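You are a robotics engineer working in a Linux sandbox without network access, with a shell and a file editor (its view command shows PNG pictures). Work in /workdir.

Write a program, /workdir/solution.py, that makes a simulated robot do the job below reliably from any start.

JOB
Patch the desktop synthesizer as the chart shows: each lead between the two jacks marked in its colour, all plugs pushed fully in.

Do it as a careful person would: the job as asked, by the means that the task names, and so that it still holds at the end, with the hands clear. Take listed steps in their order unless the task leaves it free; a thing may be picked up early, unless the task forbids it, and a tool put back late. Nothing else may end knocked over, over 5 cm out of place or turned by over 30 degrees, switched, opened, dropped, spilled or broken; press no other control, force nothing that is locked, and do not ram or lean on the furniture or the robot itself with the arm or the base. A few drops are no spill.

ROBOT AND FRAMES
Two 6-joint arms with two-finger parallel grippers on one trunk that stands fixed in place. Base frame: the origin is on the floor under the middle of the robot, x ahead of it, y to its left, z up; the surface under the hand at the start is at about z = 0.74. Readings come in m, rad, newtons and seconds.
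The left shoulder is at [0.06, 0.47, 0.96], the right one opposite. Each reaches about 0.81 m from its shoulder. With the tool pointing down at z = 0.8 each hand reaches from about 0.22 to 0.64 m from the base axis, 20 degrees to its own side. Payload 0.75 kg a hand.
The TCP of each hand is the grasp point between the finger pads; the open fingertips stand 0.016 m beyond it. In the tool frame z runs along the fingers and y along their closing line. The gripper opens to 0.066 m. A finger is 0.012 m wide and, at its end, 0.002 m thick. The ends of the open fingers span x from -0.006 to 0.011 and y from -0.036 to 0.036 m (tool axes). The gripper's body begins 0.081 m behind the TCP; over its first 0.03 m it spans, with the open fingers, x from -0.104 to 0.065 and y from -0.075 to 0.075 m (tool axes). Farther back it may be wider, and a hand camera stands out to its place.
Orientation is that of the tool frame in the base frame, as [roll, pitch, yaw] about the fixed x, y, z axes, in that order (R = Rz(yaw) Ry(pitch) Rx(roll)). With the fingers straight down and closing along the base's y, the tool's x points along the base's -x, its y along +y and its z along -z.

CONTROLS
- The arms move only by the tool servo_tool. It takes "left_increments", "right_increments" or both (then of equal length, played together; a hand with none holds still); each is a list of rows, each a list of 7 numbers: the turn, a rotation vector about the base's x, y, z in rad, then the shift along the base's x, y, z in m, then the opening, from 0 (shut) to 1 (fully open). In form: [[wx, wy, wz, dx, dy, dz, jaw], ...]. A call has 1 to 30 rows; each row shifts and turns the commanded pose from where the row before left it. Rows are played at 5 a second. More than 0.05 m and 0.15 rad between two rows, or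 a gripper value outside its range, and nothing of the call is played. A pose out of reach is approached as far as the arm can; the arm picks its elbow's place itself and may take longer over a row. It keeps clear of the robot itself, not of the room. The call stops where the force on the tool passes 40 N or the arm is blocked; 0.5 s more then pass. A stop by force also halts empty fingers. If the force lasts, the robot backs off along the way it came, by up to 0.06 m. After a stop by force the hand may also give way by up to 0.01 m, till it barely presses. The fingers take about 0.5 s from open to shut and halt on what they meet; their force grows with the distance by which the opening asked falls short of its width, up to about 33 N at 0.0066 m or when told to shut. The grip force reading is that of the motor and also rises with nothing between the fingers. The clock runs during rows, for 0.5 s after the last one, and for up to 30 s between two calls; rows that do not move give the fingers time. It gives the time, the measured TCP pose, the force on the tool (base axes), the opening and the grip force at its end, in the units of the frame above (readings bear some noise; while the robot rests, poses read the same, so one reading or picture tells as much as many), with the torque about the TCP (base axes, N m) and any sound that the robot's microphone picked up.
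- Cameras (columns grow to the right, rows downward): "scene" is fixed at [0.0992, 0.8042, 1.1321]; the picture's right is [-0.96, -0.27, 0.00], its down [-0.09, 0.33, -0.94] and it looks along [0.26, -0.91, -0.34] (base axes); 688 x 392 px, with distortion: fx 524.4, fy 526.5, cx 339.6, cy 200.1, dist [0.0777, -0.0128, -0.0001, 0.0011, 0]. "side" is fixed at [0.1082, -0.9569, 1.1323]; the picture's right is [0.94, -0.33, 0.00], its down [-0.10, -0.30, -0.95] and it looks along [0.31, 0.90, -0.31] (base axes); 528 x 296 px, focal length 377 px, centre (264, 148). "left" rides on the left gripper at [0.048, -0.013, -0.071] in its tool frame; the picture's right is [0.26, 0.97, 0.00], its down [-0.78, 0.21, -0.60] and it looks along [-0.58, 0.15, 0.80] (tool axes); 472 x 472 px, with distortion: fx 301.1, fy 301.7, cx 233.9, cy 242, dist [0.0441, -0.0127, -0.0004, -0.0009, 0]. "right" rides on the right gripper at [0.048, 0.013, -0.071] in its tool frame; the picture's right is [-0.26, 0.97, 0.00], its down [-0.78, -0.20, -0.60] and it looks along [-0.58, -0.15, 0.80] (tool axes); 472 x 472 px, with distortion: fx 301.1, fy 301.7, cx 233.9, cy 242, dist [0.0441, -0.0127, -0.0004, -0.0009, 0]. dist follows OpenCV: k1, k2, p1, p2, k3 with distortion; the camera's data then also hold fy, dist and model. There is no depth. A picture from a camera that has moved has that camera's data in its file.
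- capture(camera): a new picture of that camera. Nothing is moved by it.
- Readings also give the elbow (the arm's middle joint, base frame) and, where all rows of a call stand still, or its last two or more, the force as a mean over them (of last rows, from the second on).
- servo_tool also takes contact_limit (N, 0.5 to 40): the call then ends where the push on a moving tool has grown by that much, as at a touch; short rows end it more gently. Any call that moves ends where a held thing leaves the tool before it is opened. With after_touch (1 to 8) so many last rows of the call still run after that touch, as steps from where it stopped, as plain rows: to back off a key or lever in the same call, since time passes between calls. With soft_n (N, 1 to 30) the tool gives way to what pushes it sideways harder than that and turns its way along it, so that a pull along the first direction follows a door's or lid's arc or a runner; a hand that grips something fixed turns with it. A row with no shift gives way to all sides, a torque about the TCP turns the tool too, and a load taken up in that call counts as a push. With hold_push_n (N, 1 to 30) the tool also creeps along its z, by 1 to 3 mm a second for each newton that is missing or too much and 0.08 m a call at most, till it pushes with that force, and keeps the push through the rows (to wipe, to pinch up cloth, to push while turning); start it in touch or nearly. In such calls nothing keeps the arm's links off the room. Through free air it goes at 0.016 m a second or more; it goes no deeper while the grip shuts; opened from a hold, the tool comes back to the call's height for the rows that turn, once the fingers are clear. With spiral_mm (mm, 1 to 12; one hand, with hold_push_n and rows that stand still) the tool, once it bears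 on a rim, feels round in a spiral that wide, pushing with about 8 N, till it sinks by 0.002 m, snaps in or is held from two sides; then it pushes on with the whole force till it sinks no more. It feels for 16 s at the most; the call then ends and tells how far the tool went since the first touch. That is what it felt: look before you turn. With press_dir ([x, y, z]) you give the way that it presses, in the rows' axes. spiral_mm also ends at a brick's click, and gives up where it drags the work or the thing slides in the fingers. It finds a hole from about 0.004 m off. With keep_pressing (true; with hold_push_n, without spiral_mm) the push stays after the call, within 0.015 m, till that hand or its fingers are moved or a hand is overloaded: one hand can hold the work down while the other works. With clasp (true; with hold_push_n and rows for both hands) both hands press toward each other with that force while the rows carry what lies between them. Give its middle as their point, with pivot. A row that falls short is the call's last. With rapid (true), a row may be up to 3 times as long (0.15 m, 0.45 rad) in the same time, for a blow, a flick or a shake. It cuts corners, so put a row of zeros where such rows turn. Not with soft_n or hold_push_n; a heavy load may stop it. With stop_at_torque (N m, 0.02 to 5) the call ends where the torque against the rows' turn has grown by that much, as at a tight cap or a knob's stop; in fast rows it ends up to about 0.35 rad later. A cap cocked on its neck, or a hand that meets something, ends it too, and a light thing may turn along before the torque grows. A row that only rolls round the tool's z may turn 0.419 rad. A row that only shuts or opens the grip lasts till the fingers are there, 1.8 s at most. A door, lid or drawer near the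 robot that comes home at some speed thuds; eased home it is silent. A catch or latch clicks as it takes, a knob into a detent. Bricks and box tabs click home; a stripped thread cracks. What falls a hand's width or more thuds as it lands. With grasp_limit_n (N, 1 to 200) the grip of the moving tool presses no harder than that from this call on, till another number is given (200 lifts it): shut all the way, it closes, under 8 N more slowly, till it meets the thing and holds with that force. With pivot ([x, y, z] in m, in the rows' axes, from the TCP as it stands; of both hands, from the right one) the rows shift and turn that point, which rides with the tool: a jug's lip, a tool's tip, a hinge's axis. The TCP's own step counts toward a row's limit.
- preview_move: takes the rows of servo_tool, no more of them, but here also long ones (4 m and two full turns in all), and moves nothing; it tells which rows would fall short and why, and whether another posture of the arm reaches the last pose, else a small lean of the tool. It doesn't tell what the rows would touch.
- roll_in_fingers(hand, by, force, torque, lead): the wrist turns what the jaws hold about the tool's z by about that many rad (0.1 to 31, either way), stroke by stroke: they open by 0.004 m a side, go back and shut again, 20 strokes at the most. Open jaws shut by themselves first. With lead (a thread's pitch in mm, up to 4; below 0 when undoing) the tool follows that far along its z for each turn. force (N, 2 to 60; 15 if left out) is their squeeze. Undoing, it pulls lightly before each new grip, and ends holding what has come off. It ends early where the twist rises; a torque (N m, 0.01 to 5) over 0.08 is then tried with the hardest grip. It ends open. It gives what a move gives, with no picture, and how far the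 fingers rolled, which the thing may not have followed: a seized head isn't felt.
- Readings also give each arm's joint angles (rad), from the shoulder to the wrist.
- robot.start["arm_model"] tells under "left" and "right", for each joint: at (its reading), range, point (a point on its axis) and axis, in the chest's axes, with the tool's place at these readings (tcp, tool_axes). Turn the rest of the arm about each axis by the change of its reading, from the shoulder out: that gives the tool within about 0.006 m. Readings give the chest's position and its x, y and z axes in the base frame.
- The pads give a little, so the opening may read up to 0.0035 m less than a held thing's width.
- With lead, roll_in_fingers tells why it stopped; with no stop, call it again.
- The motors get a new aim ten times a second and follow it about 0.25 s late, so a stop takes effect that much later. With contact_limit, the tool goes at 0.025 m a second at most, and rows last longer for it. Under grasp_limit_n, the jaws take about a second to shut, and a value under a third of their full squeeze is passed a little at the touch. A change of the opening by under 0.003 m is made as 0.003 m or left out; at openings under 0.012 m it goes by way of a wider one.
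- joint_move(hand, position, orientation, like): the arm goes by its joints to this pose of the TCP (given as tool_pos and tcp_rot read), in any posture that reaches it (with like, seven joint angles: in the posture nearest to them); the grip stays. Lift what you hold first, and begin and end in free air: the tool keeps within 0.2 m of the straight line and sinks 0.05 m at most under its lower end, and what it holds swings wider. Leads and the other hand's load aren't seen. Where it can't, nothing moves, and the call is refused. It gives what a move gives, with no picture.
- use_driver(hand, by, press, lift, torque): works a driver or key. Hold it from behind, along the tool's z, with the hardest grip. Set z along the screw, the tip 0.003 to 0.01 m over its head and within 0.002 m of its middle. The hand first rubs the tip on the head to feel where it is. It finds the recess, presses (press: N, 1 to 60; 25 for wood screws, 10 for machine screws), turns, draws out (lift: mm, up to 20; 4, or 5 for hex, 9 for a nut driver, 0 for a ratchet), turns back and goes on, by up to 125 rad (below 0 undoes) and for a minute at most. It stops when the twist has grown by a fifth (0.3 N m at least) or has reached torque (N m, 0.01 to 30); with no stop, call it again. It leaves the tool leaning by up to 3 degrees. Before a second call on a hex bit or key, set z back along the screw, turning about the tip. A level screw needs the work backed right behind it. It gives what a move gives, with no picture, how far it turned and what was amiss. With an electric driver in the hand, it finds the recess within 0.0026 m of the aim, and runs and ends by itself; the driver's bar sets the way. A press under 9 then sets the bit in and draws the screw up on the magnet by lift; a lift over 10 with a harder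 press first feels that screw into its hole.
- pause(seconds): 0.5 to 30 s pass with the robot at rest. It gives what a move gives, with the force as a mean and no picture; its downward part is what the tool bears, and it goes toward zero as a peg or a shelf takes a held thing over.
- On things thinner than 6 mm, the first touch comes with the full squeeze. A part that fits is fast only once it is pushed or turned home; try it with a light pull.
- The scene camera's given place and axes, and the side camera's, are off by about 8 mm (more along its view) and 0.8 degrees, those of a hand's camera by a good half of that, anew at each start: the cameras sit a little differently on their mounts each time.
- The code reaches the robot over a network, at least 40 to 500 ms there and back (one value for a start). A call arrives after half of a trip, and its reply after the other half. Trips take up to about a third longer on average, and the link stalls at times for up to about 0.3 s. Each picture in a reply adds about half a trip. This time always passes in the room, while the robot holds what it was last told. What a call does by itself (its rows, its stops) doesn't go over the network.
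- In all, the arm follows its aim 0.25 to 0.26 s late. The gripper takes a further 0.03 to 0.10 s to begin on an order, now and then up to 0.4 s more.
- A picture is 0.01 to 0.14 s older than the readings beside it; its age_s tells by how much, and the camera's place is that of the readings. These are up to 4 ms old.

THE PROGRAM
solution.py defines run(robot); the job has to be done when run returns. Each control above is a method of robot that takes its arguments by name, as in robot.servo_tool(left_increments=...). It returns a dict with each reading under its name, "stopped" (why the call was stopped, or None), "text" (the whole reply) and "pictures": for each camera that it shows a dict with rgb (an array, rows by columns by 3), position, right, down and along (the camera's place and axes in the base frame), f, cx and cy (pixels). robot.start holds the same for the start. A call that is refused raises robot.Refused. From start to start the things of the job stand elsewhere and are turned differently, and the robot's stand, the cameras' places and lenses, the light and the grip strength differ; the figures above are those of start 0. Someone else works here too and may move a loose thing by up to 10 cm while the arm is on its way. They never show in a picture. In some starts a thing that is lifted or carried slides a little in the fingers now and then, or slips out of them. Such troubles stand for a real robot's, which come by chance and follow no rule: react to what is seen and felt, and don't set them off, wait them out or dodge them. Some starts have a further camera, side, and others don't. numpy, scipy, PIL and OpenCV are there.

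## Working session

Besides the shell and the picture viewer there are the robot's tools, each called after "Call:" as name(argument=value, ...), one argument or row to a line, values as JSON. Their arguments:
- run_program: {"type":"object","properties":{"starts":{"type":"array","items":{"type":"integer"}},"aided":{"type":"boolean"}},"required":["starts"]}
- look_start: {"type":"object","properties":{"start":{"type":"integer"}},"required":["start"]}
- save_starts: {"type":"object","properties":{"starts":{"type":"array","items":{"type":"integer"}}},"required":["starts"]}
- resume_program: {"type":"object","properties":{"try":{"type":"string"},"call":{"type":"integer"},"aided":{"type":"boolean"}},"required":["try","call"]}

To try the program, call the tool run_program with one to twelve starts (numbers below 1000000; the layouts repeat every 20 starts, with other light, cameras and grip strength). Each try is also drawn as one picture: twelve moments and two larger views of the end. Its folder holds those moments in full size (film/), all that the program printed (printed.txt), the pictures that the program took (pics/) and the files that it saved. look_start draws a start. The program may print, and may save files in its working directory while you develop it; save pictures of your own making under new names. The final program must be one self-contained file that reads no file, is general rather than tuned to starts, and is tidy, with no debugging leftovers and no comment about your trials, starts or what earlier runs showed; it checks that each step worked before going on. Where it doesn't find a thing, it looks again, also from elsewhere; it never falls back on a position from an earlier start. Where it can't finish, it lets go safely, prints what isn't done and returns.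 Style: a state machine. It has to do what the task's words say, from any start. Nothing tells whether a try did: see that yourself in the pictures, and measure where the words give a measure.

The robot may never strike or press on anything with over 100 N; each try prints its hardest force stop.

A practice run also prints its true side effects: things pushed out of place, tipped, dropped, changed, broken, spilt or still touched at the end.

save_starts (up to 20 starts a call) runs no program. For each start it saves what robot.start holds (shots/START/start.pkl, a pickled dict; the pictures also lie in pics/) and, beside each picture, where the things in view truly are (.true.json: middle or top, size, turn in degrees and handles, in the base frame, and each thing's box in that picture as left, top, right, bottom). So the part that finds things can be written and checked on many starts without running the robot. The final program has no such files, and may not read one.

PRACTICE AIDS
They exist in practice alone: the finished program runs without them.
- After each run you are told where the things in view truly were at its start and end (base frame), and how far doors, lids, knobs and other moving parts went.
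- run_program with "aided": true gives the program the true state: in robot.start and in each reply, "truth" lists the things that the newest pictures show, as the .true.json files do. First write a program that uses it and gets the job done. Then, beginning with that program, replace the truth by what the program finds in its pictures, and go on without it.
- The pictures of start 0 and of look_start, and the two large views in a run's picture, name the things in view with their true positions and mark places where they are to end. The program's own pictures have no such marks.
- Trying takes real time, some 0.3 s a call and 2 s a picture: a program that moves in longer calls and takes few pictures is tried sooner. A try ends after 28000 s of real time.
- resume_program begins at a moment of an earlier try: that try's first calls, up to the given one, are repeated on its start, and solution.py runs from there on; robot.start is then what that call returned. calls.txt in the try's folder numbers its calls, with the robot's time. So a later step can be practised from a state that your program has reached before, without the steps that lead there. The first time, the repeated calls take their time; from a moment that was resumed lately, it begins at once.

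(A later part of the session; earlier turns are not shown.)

```bash
cd /workdir; cat src/e_fingers.py src/f_plugs.py src/g_chart.py src/k_room.py
```

```text
# --------------------------------------------------------------------------
# Seeing the fingers
# --------------------------------------------------------------------------

# A fingertip in tool axes: its two corners, its thickness, and how it widens toward the hand.
TIP_FRONT, TIP_BACK, TIP_Z, TIP_THICKNESS = 0.0072, -0.0026, 0.016, 0.002
FRONT_SLOPE, OUTER_SLOPE, BACK_SLOPE, INNER_SLOPE = 0.217, 0.413, 0.346, 0.093
PAD = np.array([0.0023, 0.0, 0.0095])   # where a held plug's axis crosses the fingertips


def finger_edges(opening, sign):
    """The three edges of a finger's outline as its hand's camera sees it: start, run, way inward."""
    inner = sign * opening / 2
    return [(np.array([TIP_FRONT, inner + sign * TIP_THICKNESS, TIP_Z]),
             0.02 * np.array([FRONT_SLOPE, sign * OUTER_SLOPE, -1.0]), np.array([-1.0, 0.0, 0.0])),
            (np.array([TIP_FRONT, inner, TIP_Z]),
             np.array([TIP_BACK - TIP_FRONT, 0.0, 0.0]), np.array([0.0, sign, -1.0])),
            (np.array([TIP_BACK, inner, TIP_Z]),
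             0.035 * np.array([-BACK_SLOPE, sign * INNER_SLOPE, -1.0]), np.array([0.0, sign, 0.0]))]


def edge_pixels(picture, points, runs, inward, pose=None):
    """Pixels of points on an outline, and the outline's outward normals there."""
    pixels = picture.pixels(points, pose)
    along = unit(picture.pixels(points + 1e-4 * unit(runs), pose) - pixels + 1e-9)
    normals = np.column_stack([along[:, 1], -along[:, 0]])
    within = picture.pixels(points + 1e-4 * inward, pose) - pixels
    return pixels, normals * -np.sign((within * normals).sum(axis=1))[:, None]


def find_edges(picture, image, pixels, normals, reach):
    """The steepest rise of an image along each normal: its pixel and its height."""
    offsets = np.arange(-reach - 1, reach + 1.01, 0.5)
    profiles = picture.sample(image, pixels[:, None] + offsets[None, :, None] * normals[:, None])
    index, height = strongest(profiles[:, 4:] - profiles[:, :-4])
    return pixels + (0.5 * index - reach)[:, None] * normals, height * picture.inside(pixels)


def behind_fingers(picture, pixels, margin):
    """Which pixels are covered by the fingers, or lie within a margin of them."""
    covered = np.zeros(np.shape(pixels)[:-1], bool)
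    for sign in (-1, 1):
        starts, runs, inward = map(np.array, zip(*finger_edges(picture.opening, sign)))
        middles, normals = edge_pixels(picture, starts + runs / 2, runs, inward, picture.mount)
        covered |= (((pixels[..., None, :] - middles) * normals).sum(axis=-1) < margin).all(axis=-1)
    return covered


def measure_fingers(calibration, picture):
    """Correct the camera's mount with the dark fingers' outline against a lighter ground."""
    samples = [(start + share * run, run, inward) for sign in (-1, 1)
               for start, run, inward in finger_edges(picture.opening, sign)
               for share in np.linspace(0.15, 0.85, 8)]
    points, runs, inward = map(np.array, zip(*samples))
    pixels, normals = edge_pixels(picture, points, runs, inward, picture.mount)
    smooth = cv2.GaussianBlur(picture.grey, (0, 0), 1.0)
    shifts = np.mgrid[-30:31, -30:31].reshape(2, -1).T
    for finger in np.split(np.arange(len(points)), 2):
        trial = pixels[finger] + shifts[:, None]
        outer, inner = (picture.sample(smooth, trial + way * normals[finger]) + 15 for way in (2, -2))
        pixels[finger] += shifts[np.clip(np.log(outer / inner), -0.1, 0.3).sum(axis=1).argmax()]
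    pixels, heights = find_edges(picture, smooth, pixels, normals, 4)
    good = heights > 6
    if good.sum() < 30:
        return False
    return np.median(np.abs(calibration.saw_fingers(picture, points[good], pixels[good], normals[good]))) < 1


# --------------------------------------------------------------------------
# Seeing the plugs
# --------------------------------------------------------------------------

HUES = {"red": 3, "orange": 24, "yellow": 46, "green": 131, "blue": 218}
COLOURS = [*HUES, "white"]

# A plug along its axis, from the barrel's middle toward the pin.
BARREL_RADIUS, BARREL_HALF = 0.006, 0.0112
PIN_RADIUS, PIN_TIP = 0.00175, 0.0257
LYING_Z = MAT_Z + BARREL_RADIUS


def colour_share(picture, colour):
    """How much each pixel looks like a lead of this colour, from 0 to 1."""
    smooth = picture.smooth
    high, low = smooth.max(axis=2), smooth.min(axis=2)
    saturation = (high - low) / (high + 10)
    if colour == "white":
        return np.clip((low - 70) / 90, 0, 1) * np.clip((0.42 - saturation) / 0.12, 0, 1)
    hue = cv2.cvtColor(smooth, cv2.COLOR_RGB2HSV)[..., 0]
    off = np.abs((hue - HUES[colour] + 180) % 360 - 180)
    warm = HUES[colour] < 90
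    match = np.clip(((13 if warm else 50) - off) / (5 if warm else 20), 0, 1)
    return match * np.clip((saturation - (0.38 if warm else 0.2)) / 0.25, 0, 1)


def plug_pattern(step):
    """Points round a lying plug, x toward its pin, weighted by whether they should have its colour."""
    grid = plane_grid(np.zeros(3), 0.024, 0.011, step).reshape(-1, 3)
    x, y = grid[:, 0], np.abs(grid[:, 1])
    barrel = (np.abs(x) < BARREL_HALF) & (y < BARREL_RADIUS)
    sleeve = (x <= -BARREL_HALF) & (y < 0.003)
    flank = ((y > BARREL_RADIUS + 0.001) & (x < BARREL_HALF)) | ((x < -0.014) & (y > 0.005))
    front = (x > BARREL_HALF + 0.001) & (x < 0.02) & (y < BARREL_RADIUS)
    weights = sum(weight * part / part.sum() for weight, part in ((0.75, barrel), (0.25, sleeve), (-0.6, flank), (-0.4, front)))
    return grid[weights != 0], weights[weights != 0]


def find_lying_plugs(picture, colour, centre, half, z=LYING_Z):
    """Plugs of a colour that lie at a height near a place: (score, middle, axis), the clearest first."""
    step = 0.001
    points = plane_grid(np.array([centre[0], centre[1], z]), half, half, step)
    flat, seen = picture.flattened(colour_share(picture, colour), points)
    flat = flat * seen
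    thick = cv2.distanceTransform((flat > 0.5).astype(np.uint8), cv2.DIST_L2, 3)
    count, labels, stats, middles = cv2.connectedComponentsWithStats((thick > 4).astype(np.uint8))
    pattern, weights = plug_pattern(0.0015)
    found = []
    for label in range(1, count):
        if stats[label, cv2.CC_STAT_AREA] > 500:
            continue
        best = (0.0, middles[label][::-1], 0.0)
        for angles, reach, stride in ((np.arange(0, 6.28, 0.2), 6, 3), (np.arange(-0.15, 0.16, 0.05), 2, 1)):
            shifts = best[1] + np.mgrid[-reach:reach + 1:stride, -reach:reach + 1:stride].reshape(2, -1).T
            for angle in best[2] + angles:
                where = shifts[:, None] + (pattern @ rot_z(angle).T)[:, :2] / step
                scores = map_coordinates(flat, where.transpose(2, 0, 1), order=1) @ weights
                if scores.max() > best[0]:
                    best = (scores.max(), shifts[scores.argmax()], angle)
        if best[0] > 0.5:
            found.append((best[0], points[0, 0] + step * np.append(best[1], 0), heading(best[2])))
    return sorted(found, key=lambda plug: -plug[0])


# Where a plug's outline is sampled: along the flanks of sleeve, barrel and pin, and round the barrel's rims.
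FLANK_LEVELS = np.concatenate([np.linspace(-0.0215, -0.015, 5), np.linspace(-0.0095, 0.0095, 12), np.linspace(0.016, 0.023, 5)])
FLANK_RADII = np.concatenate([np.linspace(0.0028, 0.0036, 5), np.full(12, BARREL_RADIUS - 0.0001), np.full(5, PIN_RADIUS)])
RIM_ANGLES = np.concatenate([np.linspace(0.5, 1.15, 4), np.pi - np.linspace(0.5, 1.15, 4)])


def plug_outline(middles, axes, eye):
    """For each of many poses of a plug: points on its outline, and the way the outline runs there."""
    middles, axes = middles[:, None], axes[:, None]
    height = ((eye - middles) * axes).sum(axis=2, keepdims=True)
    toward = unit(eye - middles - height * axes)
    side = np.cross(axes, toward)
    points = [middles + FLANK_LEVELS[:, None] * axes + sign * FLANK_RADII[:, None] * side for sign in (1, -1)]
    runs = [np.broadcast_to(axes, flank.shape) for flank in points]
    cos, sin = np.cos(RIM_ANGLES)[:, None], np.sin(RIM_ANGLES)[:, None]
    for level in (BARREL_HALF, -BARREL_HALF):
        bulge = toward * np.sign((level - height) * level)
        points.append(middles + level * axes + BARREL_RADIUS * (cos * side + sin * bulge))
        runs.append(cos * bulge - sin * side)
    return np.concatenate(points, axis=1), np.concatenate(runs, axis=1)


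def edge_field(picture, holder=None):
    """The edges of a picture, bright or dark alike, as complex numbers with twice their direction.

    The hand's own fingers are left out, and the nearer finger of the hand that took the picture holder.
    """
    slope = cv2.Sobel(picture.smooth, -1, 1, 0, scale=1 / 8) + 1j * cv2.Sobel(picture.smooth, -1, 0, 1, scale=1 / 8)
    field = (slope * slope).sum(axis=2) / (cv2.GaussianBlur((np.abs(slope) ** 2).sum(axis=2), (0, 0), 1.5) + 1.6 ** 2)
    hidden = np.uint8(behind_fingers(picture, np.dstack(np.indices(field.shape)[::-1]), 2))
    if holder is not None:
        points = finger_points(holder.opening)
        nearer = points[points[:, 1] * ((picture.pos - holder.tool_pos) @ holder.tool_rot)[1] > 0]
        outline = cv2.convexHull(np.int32(np.round(picture.pixels(placed(nearer, (holder.tool_pos, holder.tool_rot))))))
        cv2.polylines(cv2.fillConvexPoly(hidden, outline, 1), [outline], True, 1, 2)
    return field * (hidden == 0)


class View:
    """A picture to match plugs against, whose poses are given in some frame."""

    def __init__(self, picture, frame=(np.zeros(3), np.eye(3)), holder=None):
        self.picture, self.frame, self.edges = picture, frame, edge_field(picture, holder)

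    def match(self, middles, axes):
        """About how many points of each pose's outline lie on an edge that runs their way."""
        points, runs = plug_outline(placed(middles, self.frame), axes @ self.frame[1].T, self.picture.pos)
        pixels = self.picture.pixels(points)
        along = unit(self.picture.pixels(points + 1e-4 * runs) - pixels + 1e-9)
        edges = map_coordinates(self.edges, [pixels[..., 1], pixels[..., 0]], order=1)
        return -(edges * (along[..., 0] - 1j * along[..., 1]) ** 2).real.sum(axis=1)


def climb(merit, trials, scatter):
    """The parameters of the greatest merit, sought round the best of these trials."""
    random = np.random.default_rng(0)
    for shrink in 0.6 ** np.arange(7):
        best = trials[np.argsort(-merit(trials))[:25]]
        spread = np.cov(best.T) + np.diag((shrink * np.array(scatter)) ** 2)
        trials = np.vstack([best, random.multivariate_normal(best[0], spread, 200)])
    return trials[[merit(trials).argmax()]]


def grid_of(*ranges):
    return np.array(list(itertools.product(*ranges)), float)


def fit_held_plug(views):
    """Middle and axis, in tool axes, of the plug between the fingers; the views are in the tool's frame."""

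    def poses(x):
        swing, ahead, deeper, across = x.T[..., None]
        axes = np.sin(swing) * [1, 0, 0] + np.cos(swing) * [0, 0, 1]
        return PAD + ahead * axes + deeper * np.cross([0, 1, 0], axes) + across * [0, 1, 0], axes

    def merit(x):
        unusual = ((x - [0.87, 0.005, -0.001, 0.0]) / [0.2, 0.005, 0.002, 0.0005]) ** 2
        return sum(view.match(*poses(x)) for view in views) - 0.5 * unusual.sum(axis=1)

    trials = grid_of(np.arange(0.39, 1.3, 0.06), np.arange(-0.003, 0.015, 0.0008), np.arange(-0.005, 0.0041, 0.001), [0])
    return poses(climb(merit, trials, (0.02, 0.0003, 0.0003, 0.0003)))


def fit_lying_plug(views, middle, axis):
    """Middle and axis of a free plug that the first view shows about here, pointing either way.

    With a second view, its height and slope are found too; with one, they are kept.
    """
    sight = unit(middle - views[0].picture.pos)
    across = unit(np.cross(sight, axis))
    moves = np.array([np.cross(across, sight), across, sight / -sight[2]])

    def poses(x):
        yaw, dip = x.T[3:, :, None]
        return middle + x[:, :3] @ moves, unit(np.cos(dip) * (np.cos(yaw) * axis + np.sin(yaw) * across) + np.sin(dip) * sight)

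    def merit_in(chosen):
        def merit(x):
            middles, axes = poses(x)
            aloft = np.minimum(((middles[:, 2] - LYING_Z) / 0.003) ** 2, 8) + (axes[:, 2] / 0.25) ** 2
            return sum(view.match(middles, axes) for view in chosen) - 0.5 * aloft
        return merit

    turns = np.concatenate([np.linspace(-0.12, 0.12, 5) + way for way in (0, np.pi)])
    trials = grid_of(np.arange(-0.004, 0.0041, 0.0008), np.arange(-0.0024, 0.0025, 0.0006), [0], turns, [0])
    best = climb(merit_in(views[:1]), trials, (0.0004, 0.0003, 0, 0.02, 0))
    if len(views) > 1:
        drops = middle[2] - np.arange(MAT_Z - 0.006, PANEL_Z + 0.03, 0.0015)
        trials = best + grid_of((-0.001, 0, 0.001), [0], drops, [0], np.arange(-0.9, 0.91, 0.1))
        best = climb(merit_in(views), trials, (0.0004, 0.0003, 0.001, 0.02, 0.05))
    return poses(best)


def fit_standing_plug(views, ring):
    """Middle and axis of a plug that stands in a jack, home or not."""

    def poses(x):
        return ring + x, np.broadcast_to(-UP, x.shape)

    def merit(x):
        return sum(view.match(*poses(x)) for view in views) - 0.5 * ((x[:, :2] / 0.0005) ** 2).sum(axis=1)

    aside = (-0.0006, 0, 0.0006)
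    return poses(climb(merit, grid_of(aside, aside, np.arange(BARREL_HALF - 0.001, PIN_TIP, 0.0005)), (0.0002,) * 3))


# --------------------------------------------------------------------------
# Reading the chart
# --------------------------------------------------------------------------

# The chart leans back behind the synthesizer; its drawing of the panel, in the panel's frame.
CHART_MIDDLE, CHART_SLOPE = np.array([0.236, 0.0, 0.085]), 1.04
CHART_SCALE = 1.22


def find_discs(picture, points):
    """Coloured discs on a dark ground, in a plane given as a millimetre grid: (colour, place)."""
    radius = np.hypot(*np.mgrid[-15:16, -15:16])
    disc, around = np.uint8(radius <= 6), np.float32(np.abs(radius - 13.5) <= 1)
    around /= around.sum()
    grey, seen = picture.flattened(picture.grey, points)
    if not seen.any():
        return []
    paper = np.percentile(grey[seen], 90)
    dark = cv2.filter2D(np.float32(seen & (grey < 0.6 * paper)), -1, around) > 0.6
    found = []
    for colour in COLOURS:
        share = picture.flattened(colour_share(picture, colour), points)[0] * seen
        if colour == "white":
            share = share * (grey > 0.7 * paper)
        inner = cv2.erode(share, disc)
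        marked = dark & (inner > 0.5) & (inner - cv2.filter2D(share, -1, around) > 0.25)
        middles = cv2.connectedComponentsWithStats(marked.astype(np.uint8))[3][1:]
        found += [(colour, 0.001 * middle[::-1]) for middle in middles]
    return found


def read_chart(calibration, picture):
    """The two jacks of each colour; None unless the picture shows them all."""
    points = plane_grid(calibration.from_panel(CHART_MIDDLE), 0.2, 0.32, 0.001, rot_z(calibration.yaw) @ rot_y(-CHART_SLOPE))
    discs = find_discs(picture, points)
    if len(discs) < 2 * len(COLOURS):
        return None
    places = np.array([place for _, place in discs])
    grid = np.array([grid_place(jack)[:2] for jack in JACKS])
    design = np.column_stack([grid, np.ones(len(grid))])
    for scale, place, anchor in itertools.product(CHART_SCALE * np.array([1.0, 0.85, 1.15]), places, grid):
        expected = place + scale * (grid - anchor)
        for tolerance in (0.018, 0.012, 0.006):
            gaps = np.linalg.norm(expected[:, None] - places[None], axis=2)
            hit, disc = gaps.min(axis=1) < tolerance, gaps.argmin(axis=1)
            if hit.sum() < 7:
                break
            expected = design @ np.linalg.lstsq(design[hit], places[disc[hit]], rcond=None)[0]
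        else:
            patch = {colour: [JACKS[k] for k in np.flatnonzero(hit) if discs[disc[k]][0] == colour] for colour in COLOURS}
            if all(len(jacks) == 2 for jacks in patch.values()):
                return patch
    return None


# --------------------------------------------------------------------------
# Keeping clear of things
# --------------------------------------------------------------------------

PLATFORM_X, PLATFORM_Z = 0.168, 0.838
CASE_LOW, CASE_HIGH = np.array([-0.064, -0.166, -0.1]), np.array([0.086, 0.166, 0.0])
CHART_LOW, CHART_HIGH = np.array([-0.16, -0.21, -0.1]), np.array([0.125, 0.21, 0.005])
KNOB_RADIUS, KNOB_HEIGHT = 0.009, 0.016
SEATED_HEIGHT = 0.05    # a seated plug with the stiff start of its cable


def box_points(low, high):
    ranges = [np.linspace(a, b, int((b - a) / 0.016) + 2) for a, b in zip(low, high)]
    points = np.stack(np.meshgrid(*ranges), axis=-1).reshape(-1, 3)
    return points[(np.isclose(points, low) | np.isclose(points, high)).any(axis=1)]


# The gripper's body, its two cameras and its wrist, in tool axes.
BODY_POINTS = np.vstack([box_points((-0.026, -0.075, -0.111), (0.026, 0.075, -0.081)),
                         box_points((0.042, -0.026, -0.097), (0.065, 0.026, -0.076)),
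                         box_points((-0.102, -0.023, -0.135), (-0.065, 0.023, -0.096)),
                         box_points((-0.03, -0.03, -0.2), (0.03, 0.03, -0.185))])
HAND_BALLS = np.array([[0, sign * y, z, radius] for sign in (-1, 1)
                       for y, z, radius in ((0.035, 0.005, 0.012), (0.045, -0.045, 0.02), (0.045, -0.096, 0.035))]
                      + [[-0.075, 0, -0.105, 0.04], [0.048, 0, -0.085, 0.025], [0, 0, -0.15, 0.04], [0, 0, -0.2, 0.04]])


def finger_points(opening):
    return np.array([(x, sign * (opening / 2 + y), TIP_Z - back) for back in np.linspace(0, 0.072, 10) for sign in (-1, 1)
                     for x in (TIP_BACK - BACK_SLOPE * back, TIP_FRONT + FRONT_SLOPE * back)
                     for y in (INNER_SLOPE * back, TIP_THICKNESS + OUTER_SLOPE * back)])


def placed(points, pose):
    return pose[0] + points @ pose[1].T


def box_gap(points, low, high):
    beyond = np.maximum(low - points, points - high)
    return (np.linalg.norm(np.maximum(beyond, 0), axis=1) + np.minimum(beyond.max(axis=1), 0)).min()


def post_gaps(local, spots, radius, height):
    """Gaps between points in the panel's frame and an upright post at each of the spots."""
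    feet = np.reshape([grid_place(spot)[:2] for spot in spots], (-1, 1, 2))
    out = np.linalg.norm(local[:, :2] - feet, axis=2) - radius
    above = local[:, 2] - height
    return np.where(above > 0, np.hypot(np.maximum(out, 0), above), out).min(axis=1)


def room_gap(calibration, points, seated=()):
    """Least distance of points from the platform, the synthesizer, its seated plugs and the chart."""
    local = calibration.to_panel(points)
    return min(box_gap(points, np.full(3, -1.0), np.array([PLATFORM_X, 1.0, PLATFORM_Z])),
               box_gap(local, CASE_LOW, CASE_HIGH),
               box_gap((local - CHART_MIDDLE) @ rot_y(-CHART_SLOPE), CHART_LOW, CHART_HIGH),
               *post_gaps(local, KNOBS, KNOB_RADIUS, KNOB_HEIGHT),
               *post_gaps(local, seated, BARREL_RADIUS, SEATED_HEIGHT))


def arm_balls(side, q):
    origins, _ = links(side, q)
    forearm = np.linspace(origins[3], origins[2], 6)[1:]
    return np.vstack([placed(HAND_BALLS[:, :3], forward(side, q)), forearm]), np.append(HAND_BALLS[:, 3], [0.035] * 5)


def arms_gap(side, q, other_q):
    """Least distance between the two arms."""
    (first, first_radii), (second, second_radii) = arm_balls(side, q), arm_balls(OTHER[side], other_q)
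    return (np.linalg.norm(first[:, None] - second, axis=2) - first_radii[:, None] - second_radii).min()
```

```bash
cd /workdir; cat src/m_hand.py src/n_plan.py
```

```text
# --------------------------------------------------------------------------
# Moving a hand
# --------------------------------------------------------------------------

FULL_OPENING = 0.066
TRAVEL_Z = 0.925    # a held plug hangs clear of the seated plugs' cables at this height of the TCP


class Trouble(Exception):
    """A step could not be done."""


def azimuth_of(rot):
    return np.arctan2(-rot[0, 1], rot[1, 1])


def shifted(pose, shift):
    return pose[0] + shift, pose[1]


def between(start, end, pace):
    """Poses from start to end: the place moves straight, azimuth and lean change evenly."""
    swing = wrap(azimuth_of(end[1]) - azimuth_of(start[1]))
    first, last = (rot_z(-azimuth_of(rot)) @ rot for _, rot in (start, end))
    tilt = turn_between(first, last)
    count = int(max(np.linalg.norm(end[0] - start[0]) / pace, np.hypot(swing, np.linalg.norm(tilt)) / (4.5 * pace))) + 1
    return [(start[0] + share * (end[0] - start[0]),
             rot_z(azimuth_of(start[1]) + share * swing) @ turn(share * tilt) @ first)
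            for share in np.arange(1, count + 1) / count]


class Hand:
    """One arm, moved in true poses: the calibration and the joints' friction are allowed for."""

    # How far each joint trails its command while it moves (rad), and its stiffness (N m / rad).
    TRAIL = np.array([0.0033, 0.0135, 0.008, 0.003, 0.0025, 0.003])
    STIFFNESS = np.array([51.0, 250.0, 260.0, 84.0, 110.0, 10.0])
    # The range in which the joints are used: short of their ends, and of a straight elbow or wrist.
    LOW = np.array([-2.0, -1.2, 0.55, -2.7, 0.22, -2.85])
    HIGH = np.array([2.0, 1.15, 2.75, 2.7, 2.1, 2.85])

    def __init__(self, robot, side, calibration, readings):
        self.robot, self.side, self.calibration, self.readings = robot, side, calibration, readings
        self.lead = np.zeros(6)     # how far each joint's command is ahead of the joint
        self.jaw = FULL_OPENING
        self.parked = False

    def reading(self, name):
        return np.array(self.readings[f"{self.side}_{name}"], float)

    @property
    def opening(self):
        return float(self.reading("opening"))

    def read_pose(self):
        return self.reading("tool_pos"), Rotation.from_euler("xyz", self.reading("tcp_rot")).as_matrix()

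    @property
    def joints(self):
        """The joint angles; worked out from the pose, which is read more finely, where the two agree."""
        coarse = np.delete(self.reading("joint angles"), 2)
        fine = inverse(self.side, *self.read_pose())
        return fine if fine is not None and np.abs(fine - coarse).max() < 0.02 else coarse

    def pose(self):
        return self.calibration.true_pose(self.side, self.joints, *self.read_pose())

    def look(self):
        raw = self.robot.capture(camera=self.side)["pictures"][self.side]
        self.calibration.moved(self.side, self.joints)
        return self.calibration.place(Picture(raw, self.side, self.joints, self.opening))

    def posture(self, pose):
        """The joint readings for a pose, if they lie within the range in use."""
        q = self.calibration.read_joints(self.side, *pose)
        return q if q is not None and np.all((q > self.LOW) & (q < self.HIGH)) else None

    def aim_for(self, pose):
        q = self.calibration.read_joints(self.side, *pose)
        if q is None:
            raise Trouble(f"the {self.side} hand can't reach {np.round(pose[0], 3)}")
        return q

    def command(self, commands):
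        """Take the joints' commands through these values; gives the text of the last reply."""
        rows, pose = [], forward(self.side, self.joints + self.lead)
        for command in [*commands, commands[-1]]:
            before, pose = pose, forward(self.side, command)
            step = np.concatenate([turn_between(before[1], pose[1]), pose[0] - before[0]])
            parts = int(max(np.linalg.norm(step[:3]) / 0.145, np.linalg.norm(step[3:]) / 0.048)) + 1
            rows += [[*(step / parts).tolist(), self.jaw / FULL_OPENING]] * parts
        self.parked = False
        for first in range(0, len(rows), 30):
            reply = self.robot.servo_tool(**{f"{self.side}_increments": rows[first:first + 30]})
            self.readings.update(reply)
            self.calibration.moved(self.side, self.joints)
            if reply["stopped"]:
                self.lead = np.zeros(6)
                raise Trouble(f"the {self.side} hand was stopped: {reply['stopped']}")
        return reply["text"]

    def follow(self, aims):
        """Take the joints through these readings, leading each by its friction."""
        turning, lead = self.joints, np.clip(self.lead, -self.TRAIL, self.TRAIL)
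        commands = []
        for aim in aims:
            going = (np.abs(aim - turning) > 0.001) | ((aim - turning) * lead > 0)
            lead = np.where(going, np.sign(aim - turning) * self.TRAIL, lead)
            turning = np.where(going, aim, turning)
            commands.append(aim + lead)
        self.command(commands)
        self.lead = lead

    def move(self, *waypoints, pace=0.02):
        """Go through true poses along straight lines; pace is the distance per row."""
        legs = zip([self.pose(), *waypoints], waypoints)
        self.follow([self.aim_for(pose) for start, end in legs for pose in between(start, end, pace)])

    def settle(self, pose):
        """Come down onto a pose with every joint under way, so that friction acts alike each time."""
        aim = self.aim_for(pose)
        above = self.aim_for(shifted(pose, 0.008 * UP)) - aim
        above = np.where(above < -0.002, -1, 1) * np.maximum(np.abs(above), 0.009)
        self.follow([aim + share * above for share in (1, 1, 0.6, 0.3, 0)])

    def raised(self, pose):
        """A pose over this one at the height for travel, drawn toward the shoulder if need be."""
        homeward = unit((shoulder(self.side) - pose[0]) * [1, 1, 0])
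        for back in np.arange(0, 0.15, 0.01):
            higher = shifted(pose, max(TRAVEL_Z - pose[0][2], 0) * UP + back * homeward)
            q = self.calibration.read_joints(self.side, *higher)
            if q is not None and q[2] < self.HIGH[2] + 0.1:
                return higher
        raise Trouble(f"the {self.side} hand can't get over {np.round(pose[0], 3)}")

    def travel(self, pose, pace=0.03):
        """Go up, across by the joints, and down to a pose."""
        here = self.pose()
        start, end = self.raised(here), self.raised(pose)
        first, last = self.aim_for(start), self.aim_for(end)
        count = int(max(np.linalg.norm(end[0] - start[0]) / pace, np.abs(last - first).max() / (4.5 * pace))) + 1
        across = []
        for q in np.linspace(first, last, count + 1)[1:]:
            pos, rot = forward(self.side, q)
            lifted = inverse(self.side, pos + (TRAVEL_Z - pos[2]) * UP, rot) if pos[2] < TRAVEL_Z - 0.015 else None
            across.append(q if lifted is None or np.abs(lifted - q).max() > 0.8 else lifted)
        up, down = ([self.aim_for(on_way) for on_way in between(*leg, 0.7 * pace)] for leg in ((here, start), (end, pose)))
        self.follow(up + across + down)

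    def park(self):
        if not self.parked:
            inward = INWARD[self.side]
            self.travel((np.array([0.3, -0.38 * inward, 1.0]), leaning(0.3 * inward, 0.1)), pace=0.04)
            self.parked = True

    def set_jaw(self, width):
        self.jaw = width
        self.command([self.joints + self.lead])

    def pose_to_see(self, target, rot, distance, row=130):
        """Tool pose that has a point in the middle of a row of the camera's picture."""
        mount_pos, mount_rot = self.calibration.camera_in_tool(self.side)
        sight = mount_rot @ unit([0.0, (row - 240) / 300, 1.0])
        return target - rot @ (mount_pos + distance * sight), rot

    def view_of(self, target, azimuth, lean, distance, row=130):
        """The reachable pose nearest to the wished one from which the camera sees a point."""
        outward = np.arctan2(*(target - shoulder(self.side))[1::-1])
        changes = itertools.product(np.arange(0, 1.1, 0.1), np.arange(0, 1.1, 0.25))
        for more, share in sorted(changes, key=lambda change: change[0] + 0.3 * change[1]):
            pose = self.pose_to_see(target, leaning(azimuth + share * wrap(outward - azimuth), lean + more), distance, row)
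            if self.posture(pose) is not None:
                return pose
        raise Trouble(f"the {self.side} hand can't get a view of {np.round(target, 2)}")


class Push:
    """A hand going straight down step by step.

    What it falls short by is force; the soft joints are led so that this force
    stays upright and acts at the given point (in tool axes).
    """

    def __init__(self, hand, point):
        self.hand, self.start = hand, hand.read_pose()
        torques = downward_torques(hand.side, hand.joints, placed(point, self.start))
        self.lead_per_newton = torques / hand.STIFFNESS
        self.give = torques @ self.lead_per_newton
        self.friction = np.clip(hand.lead, -hand.TRAIL, hand.TRAIL)
        self.depth, self.force, self.snapped = 0.0, 0.0, False

    def step(self, distance):
        hand, wanted = self.hand, self.depth + distance
        aim = inverse(hand.side, *shifted(self.start, -wanted * UP))
        if aim is None:
            raise Trouble(f"the {hand.side} hand can't go lower")
        command = aim + self.friction + self.force * self.lead_per_newton
        self.snapped |= "snap" in hand.command([command])
        hand.lead = command - hand.joints
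        self.depth = self.start[0][2] - hand.read_pose()[0][2]
        self.force = max(0.0, self.force + (wanted - self.depth) / self.give)

    def relax(self):
        self.hand.command([self.hand.joints + self.hand.lead / 2, self.hand.joints])
        self.hand.lead, self.force = np.zeros(6), 0.0


# --------------------------------------------------------------------------
# Choosing grips, ways in and the order of work
# --------------------------------------------------------------------------

Plug = namedtuple("Plug", "colour middle axis")
Grip = namedtuple("Grip", "side lean twist")
WayIn = namedtuple("WayIn", "side azimuth cost blockers")

GRIP_BEHIND = 0.005     # how far behind the barrel's middle a plug is gripped
PICK_OPENING, RELEASE_OPENING = 0.03, 0.022
# A plug is taken with the hand leaning over its cable; it then goes in with the hand leaning the other way.
PICK_LEAN = -0.72
HELD_AXIS = np.array([0.78, 0.0, 0.626])
HELD_MIDDLE = PAD + GRIP_BEHIND * HELD_AXIS


def strain(q):
    """Grows as a posture nears the ends of the joints' range."""
    return (np.exp((Hand.LOW - q) / 0.15) + np.exp((q - Hand.HIGH) / 0.15)).sum()


def grip_pose(plug, grip):
    rot = leaning(np.arctan2(-plug.axis[1], -plug.axis[0]) + grip.twist, grip.lean)
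    return plug.middle - GRIP_BEHIND * plug.axis - rot @ PAD, rot


def grip_cost(hand, plug, grip, seated):
    """How awkward it is to take or lay a plug with this grip; infinite if it can't be done."""
    pose = grip_pose(plug, grip)
    q = hand.posture(pose)
    if q is None:
        return np.inf
    body = room_gap(hand.calibration, placed(BODY_POINTS, pose), seated)
    fingers = room_gap(hand.calibration, placed(finger_points(PICK_OPENING), shifted(pose, 0.008 * UP)), seated)
    if body < 0.008 or fingers < 0.002:
        return np.inf
    return strain(q) + np.exp((0.008 - body) / 0.008) + np.exp((0.002 - fingers) / 0.005) + 8 * np.sin(grip.twist) ** 2


def best_grip(hand, plug, seated):
    """The cost and the grip, of those with which a plug can be put into a jack."""
    grips = [Grip(hand.side, PICK_LEAN, twist) for twist in (0.0, 0.12, -0.12, 0.24, -0.24, 0.34, -0.34)]
    return min((grip_cost(hand, plug, grip, seated), grip) for grip in grips)


def upright_pose(middle, axis, tip, azimuth):
    """Tool pose that has a held plug (given in tool axes) upright, with its pin's tip at a place."""
    rot = leaning(azimuth, np.arctan2(axis[0], axis[2]))
    rot = turn(np.cross(rot @ axis, -UP)) @ rot
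    return tip - rot @ (middle + PIN_TIP * axis), rot


def ways_in(hands, jack):
    """Every way to bring a plug into a jack, with the jacks whose plugs would be in the way."""
    ways = []
    for hand, azimuth in itertools.product(hands.values(), np.arange(-0.6, 2.0, 0.1)):
        calibration, azimuth = hand.calibration, azimuth * INWARD[hand.side]
        home = upright_pose(HELD_MIDDLE, HELD_AXIS, calibration.jack(jack) - (PIN_TIP - BARREL_HALF) * UP, azimuth)
        postures = [hand.posture(pose) for pose in (home, shifted(home, 0.035 * UP))]
        if any(q is None for q in postures):
            continue
        body, fingers = placed(BODY_POINTS, home), placed(finger_points(RELEASE_OPENING), home)
        gap = room_gap(calibration, body)
        if gap < 0.005 or room_gap(calibration, fingers) < 0.002:
            continue
        between_fingers = placed(finger_points(0.0) * [1, 0, 1], home)
        gaps = post_gaps(calibration.to_panel(np.vstack([body, fingers, between_fingers])), JACKS, BARREL_RADIUS, SEATED_HEIGHT)
        blockers = {other: np.exp((0.003 - gap) / 0.003) for other, gap in zip(JACKS, gaps) if other != jack}
        bend = min(q[4] for q in postures)
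        cost = strain(postures[0]) + ((bend - 0.6) / 0.4) ** 2 + np.exp((0.005 - gap) / 0.006) + 0.6 * abs(azimuth)
        ways.append(WayIn(hand.side, azimuth, cost, blockers))
    return ways


def next_plug(hands, patch, seated, lying, setbacks):
    """The jack to fill next and the way into it, so that the whole rest of the job goes most easily."""
    calibration = hands["left"].calibration
    jacks = [jack for jack in patch if jack not in seated]
    stages = np.arange(2 ** len(jacks))
    filled = {jack: np.ones(len(stages), bool) for jack in seated}
    filled.update({jack: (stages >> k) % 2 == 1 for k, jack in enumerate(jacks)})
    ends_in = {colour: sum(1 * filled[jack] for jack in patch if patch[jack] == colour) for colour in COLOURS}
    across = {colour: np.mean([calibration.to_panel(plug.middle)[1] for plug in plugs]) for colour, plugs in lying.items() if plugs}
    costs, choices = [], []
    for jack in jacks:
        colour, ways = patch[jack], ways_in(hands, jack)
        if not ways:
            raise Trouble(f"no hand reaches the jack in column {jack[0] + 1}")
        handing = {side: 4.0 * all(best_grip(hand, plug, seated)[0] == np.inf for plug in lying[colour])
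                   for side, hand in hands.items()}
        table = np.array([way.cost + handing[way.side] + setbacks(jack, way)
                          + sum(3 * way.blockers[other] * filled[other] for other in patch if other != jack) for way in ways])
        cost = table.min(axis=0)
        for other in set(COLOURS) - {colour}:
            cost += 1.0 * (ends_in[other] == 1)
            if colour in across and other in across and 0 < across[other] / across[colour] < 1:
                cost += 0.3 * (ends_in[other] == 0)
        if colour in across:
            cost += 1.0 * (ends_in[colour] == 0) * abs(across[colour] - grid_place(jack)[1])
        costs.append(cost)
        choices.append(ways[table[:, 0].argmin()])
    rest = np.zeros(len(stages))
    for stage in stages[-2::-1]:
        totals = [np.inf if stage >> k & 1 else cost[stage] + rest[stage | 1 << k] for k, cost in enumerate(costs)]
        rest[stage] = min(totals)
    best = int(np.argmin(totals))
    return jacks[best], choices[best]


def any_grips(hands, plug, seated):
    """The grips with which a plug can be taken just to be laid elsewhere, each with its cost."""
    grips = [Grip(*choice) for choice in itertools.product(SIDES, (PICK_LEAN, -0.35, 0.0, 0.35, 0.6), (0.0, np.pi))]
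    costs = [grip_cost(hands[grip.side], plug, grip, seated) for grip in grips]
    return [(cost, grip) for cost, grip in zip(costs, grips) if cost < np.inf]


def laying_place(hands, colour, grips, taker, anchor, seated, others):
    """One of the grips, and where to lay a plug with it so that the taker can grip it well.

    anchor is the place of the lead's other end; others are the plugs that lie about.
    """
    calibration, direct = hands[taker].calibration, Grip(taker, PICK_LEAN, 0.0)
    places = []
    for x, y, yaw in itertools.product((-0.135, -0.115), np.arange(-0.3, 0.31, 0.025), np.arange(-np.pi, np.pi, np.pi / 12)):
        laid = Plug(colour, calibration.from_panel([x, y, LYING_Z - PANEL_Z]), heading(yaw + calibration.yaw))
        span = np.linalg.norm(anchor - laid.middle)
        if span > 0.32 or any(np.linalg.norm(other.middle - laid.middle) < 0.055 for other in others):
            continue
        cost = grip_cost(hands[taker], laid, direct, seated)
        if cost < np.inf:
            turned = [grip_cost(hands[taker], laid._replace(axis=rot_z(off) @ laid.axis), direct, seated) for off in (-0.2, 0.2)]
            places.append((cost + np.minimum(turned, 3).mean() + 0.5 * unit(anchor - laid.middle) @ laid.axis + span, laid))
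    best = (np.inf, None, None)
    for last, laid in sorted(places, key=lambda place: place[0]):
        for first, grip in grips:
            if first + last < best[0]:
                cost = first + last + grip_cost(hands[grip.side], laid, grip, seated)
                best = (cost, grip, laid) if cost < best[0] else best
    if best[0] == np.inf:
        raise Trouble(f"there is no way to lay the {colour} plug ready for the {taker} hand")
    return best[1:]


def sight_gap(calibration, eye, target, seated):
    """How near a line of sight passes to the seated plugs."""
    return min(post_gaps(calibration.to_panel(np.linspace(target, eye, 40)), seated, BARREL_RADIUS, 0.04), default=1.0)


def watch_poses(watcher, holder_pose, holder_q, jack, seated):
    """Poses from which one hand sees from the side how the other meets a jack, the best first."""
    calibration, ring = watcher.calibration, watcher.calibration.jack(jack)
    facing, inward = azimuth_of(holder_pose[1]), INWARD[watcher.side]
    views = []
    for angle, lean, distance in itertools.product(np.arange(1.2, 2.55, 0.1), (0.45, 0.6, 0.75, 0.9), (0.18, 0.21, 0.24, 0.28, 0.33)):
        pose = watcher.pose_to_see(ring + 0.015 * UP, leaning(facing + inward * angle, lean), distance)
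        q = watcher.posture(pose)
        if q is None:
            continue
        apart = arms_gap(watcher.side, q, holder_q)
        if apart < 0.04 or room_gap(calibration, placed(np.vstack([BODY_POINTS, finger_points(FULL_OPENING)]), pose)) < 0.045:
            continue
        eye = placed(calibration.camera_in_tool(watcher.side)[0], pose)
        hidden = np.clip(1 - sight_gap(calibration, eye, ring, seated) / 0.014, 0, 1)
        views.append((strain(q) + 4 * hidden + ((angle - 1.95) / 0.35) ** 2 + ((lean - 0.75) / 0.3) ** 2 + distance / 0.08, angle, pose))
    views.sort(key=lambda view: view[0])
    unlike = []
    for _, angle, pose in views:
        if all(abs(angle - other) > 0.15 for other, _ in unlike):
            unlike.append((angle, pose))
    return [pose for _, pose in unlike]
```

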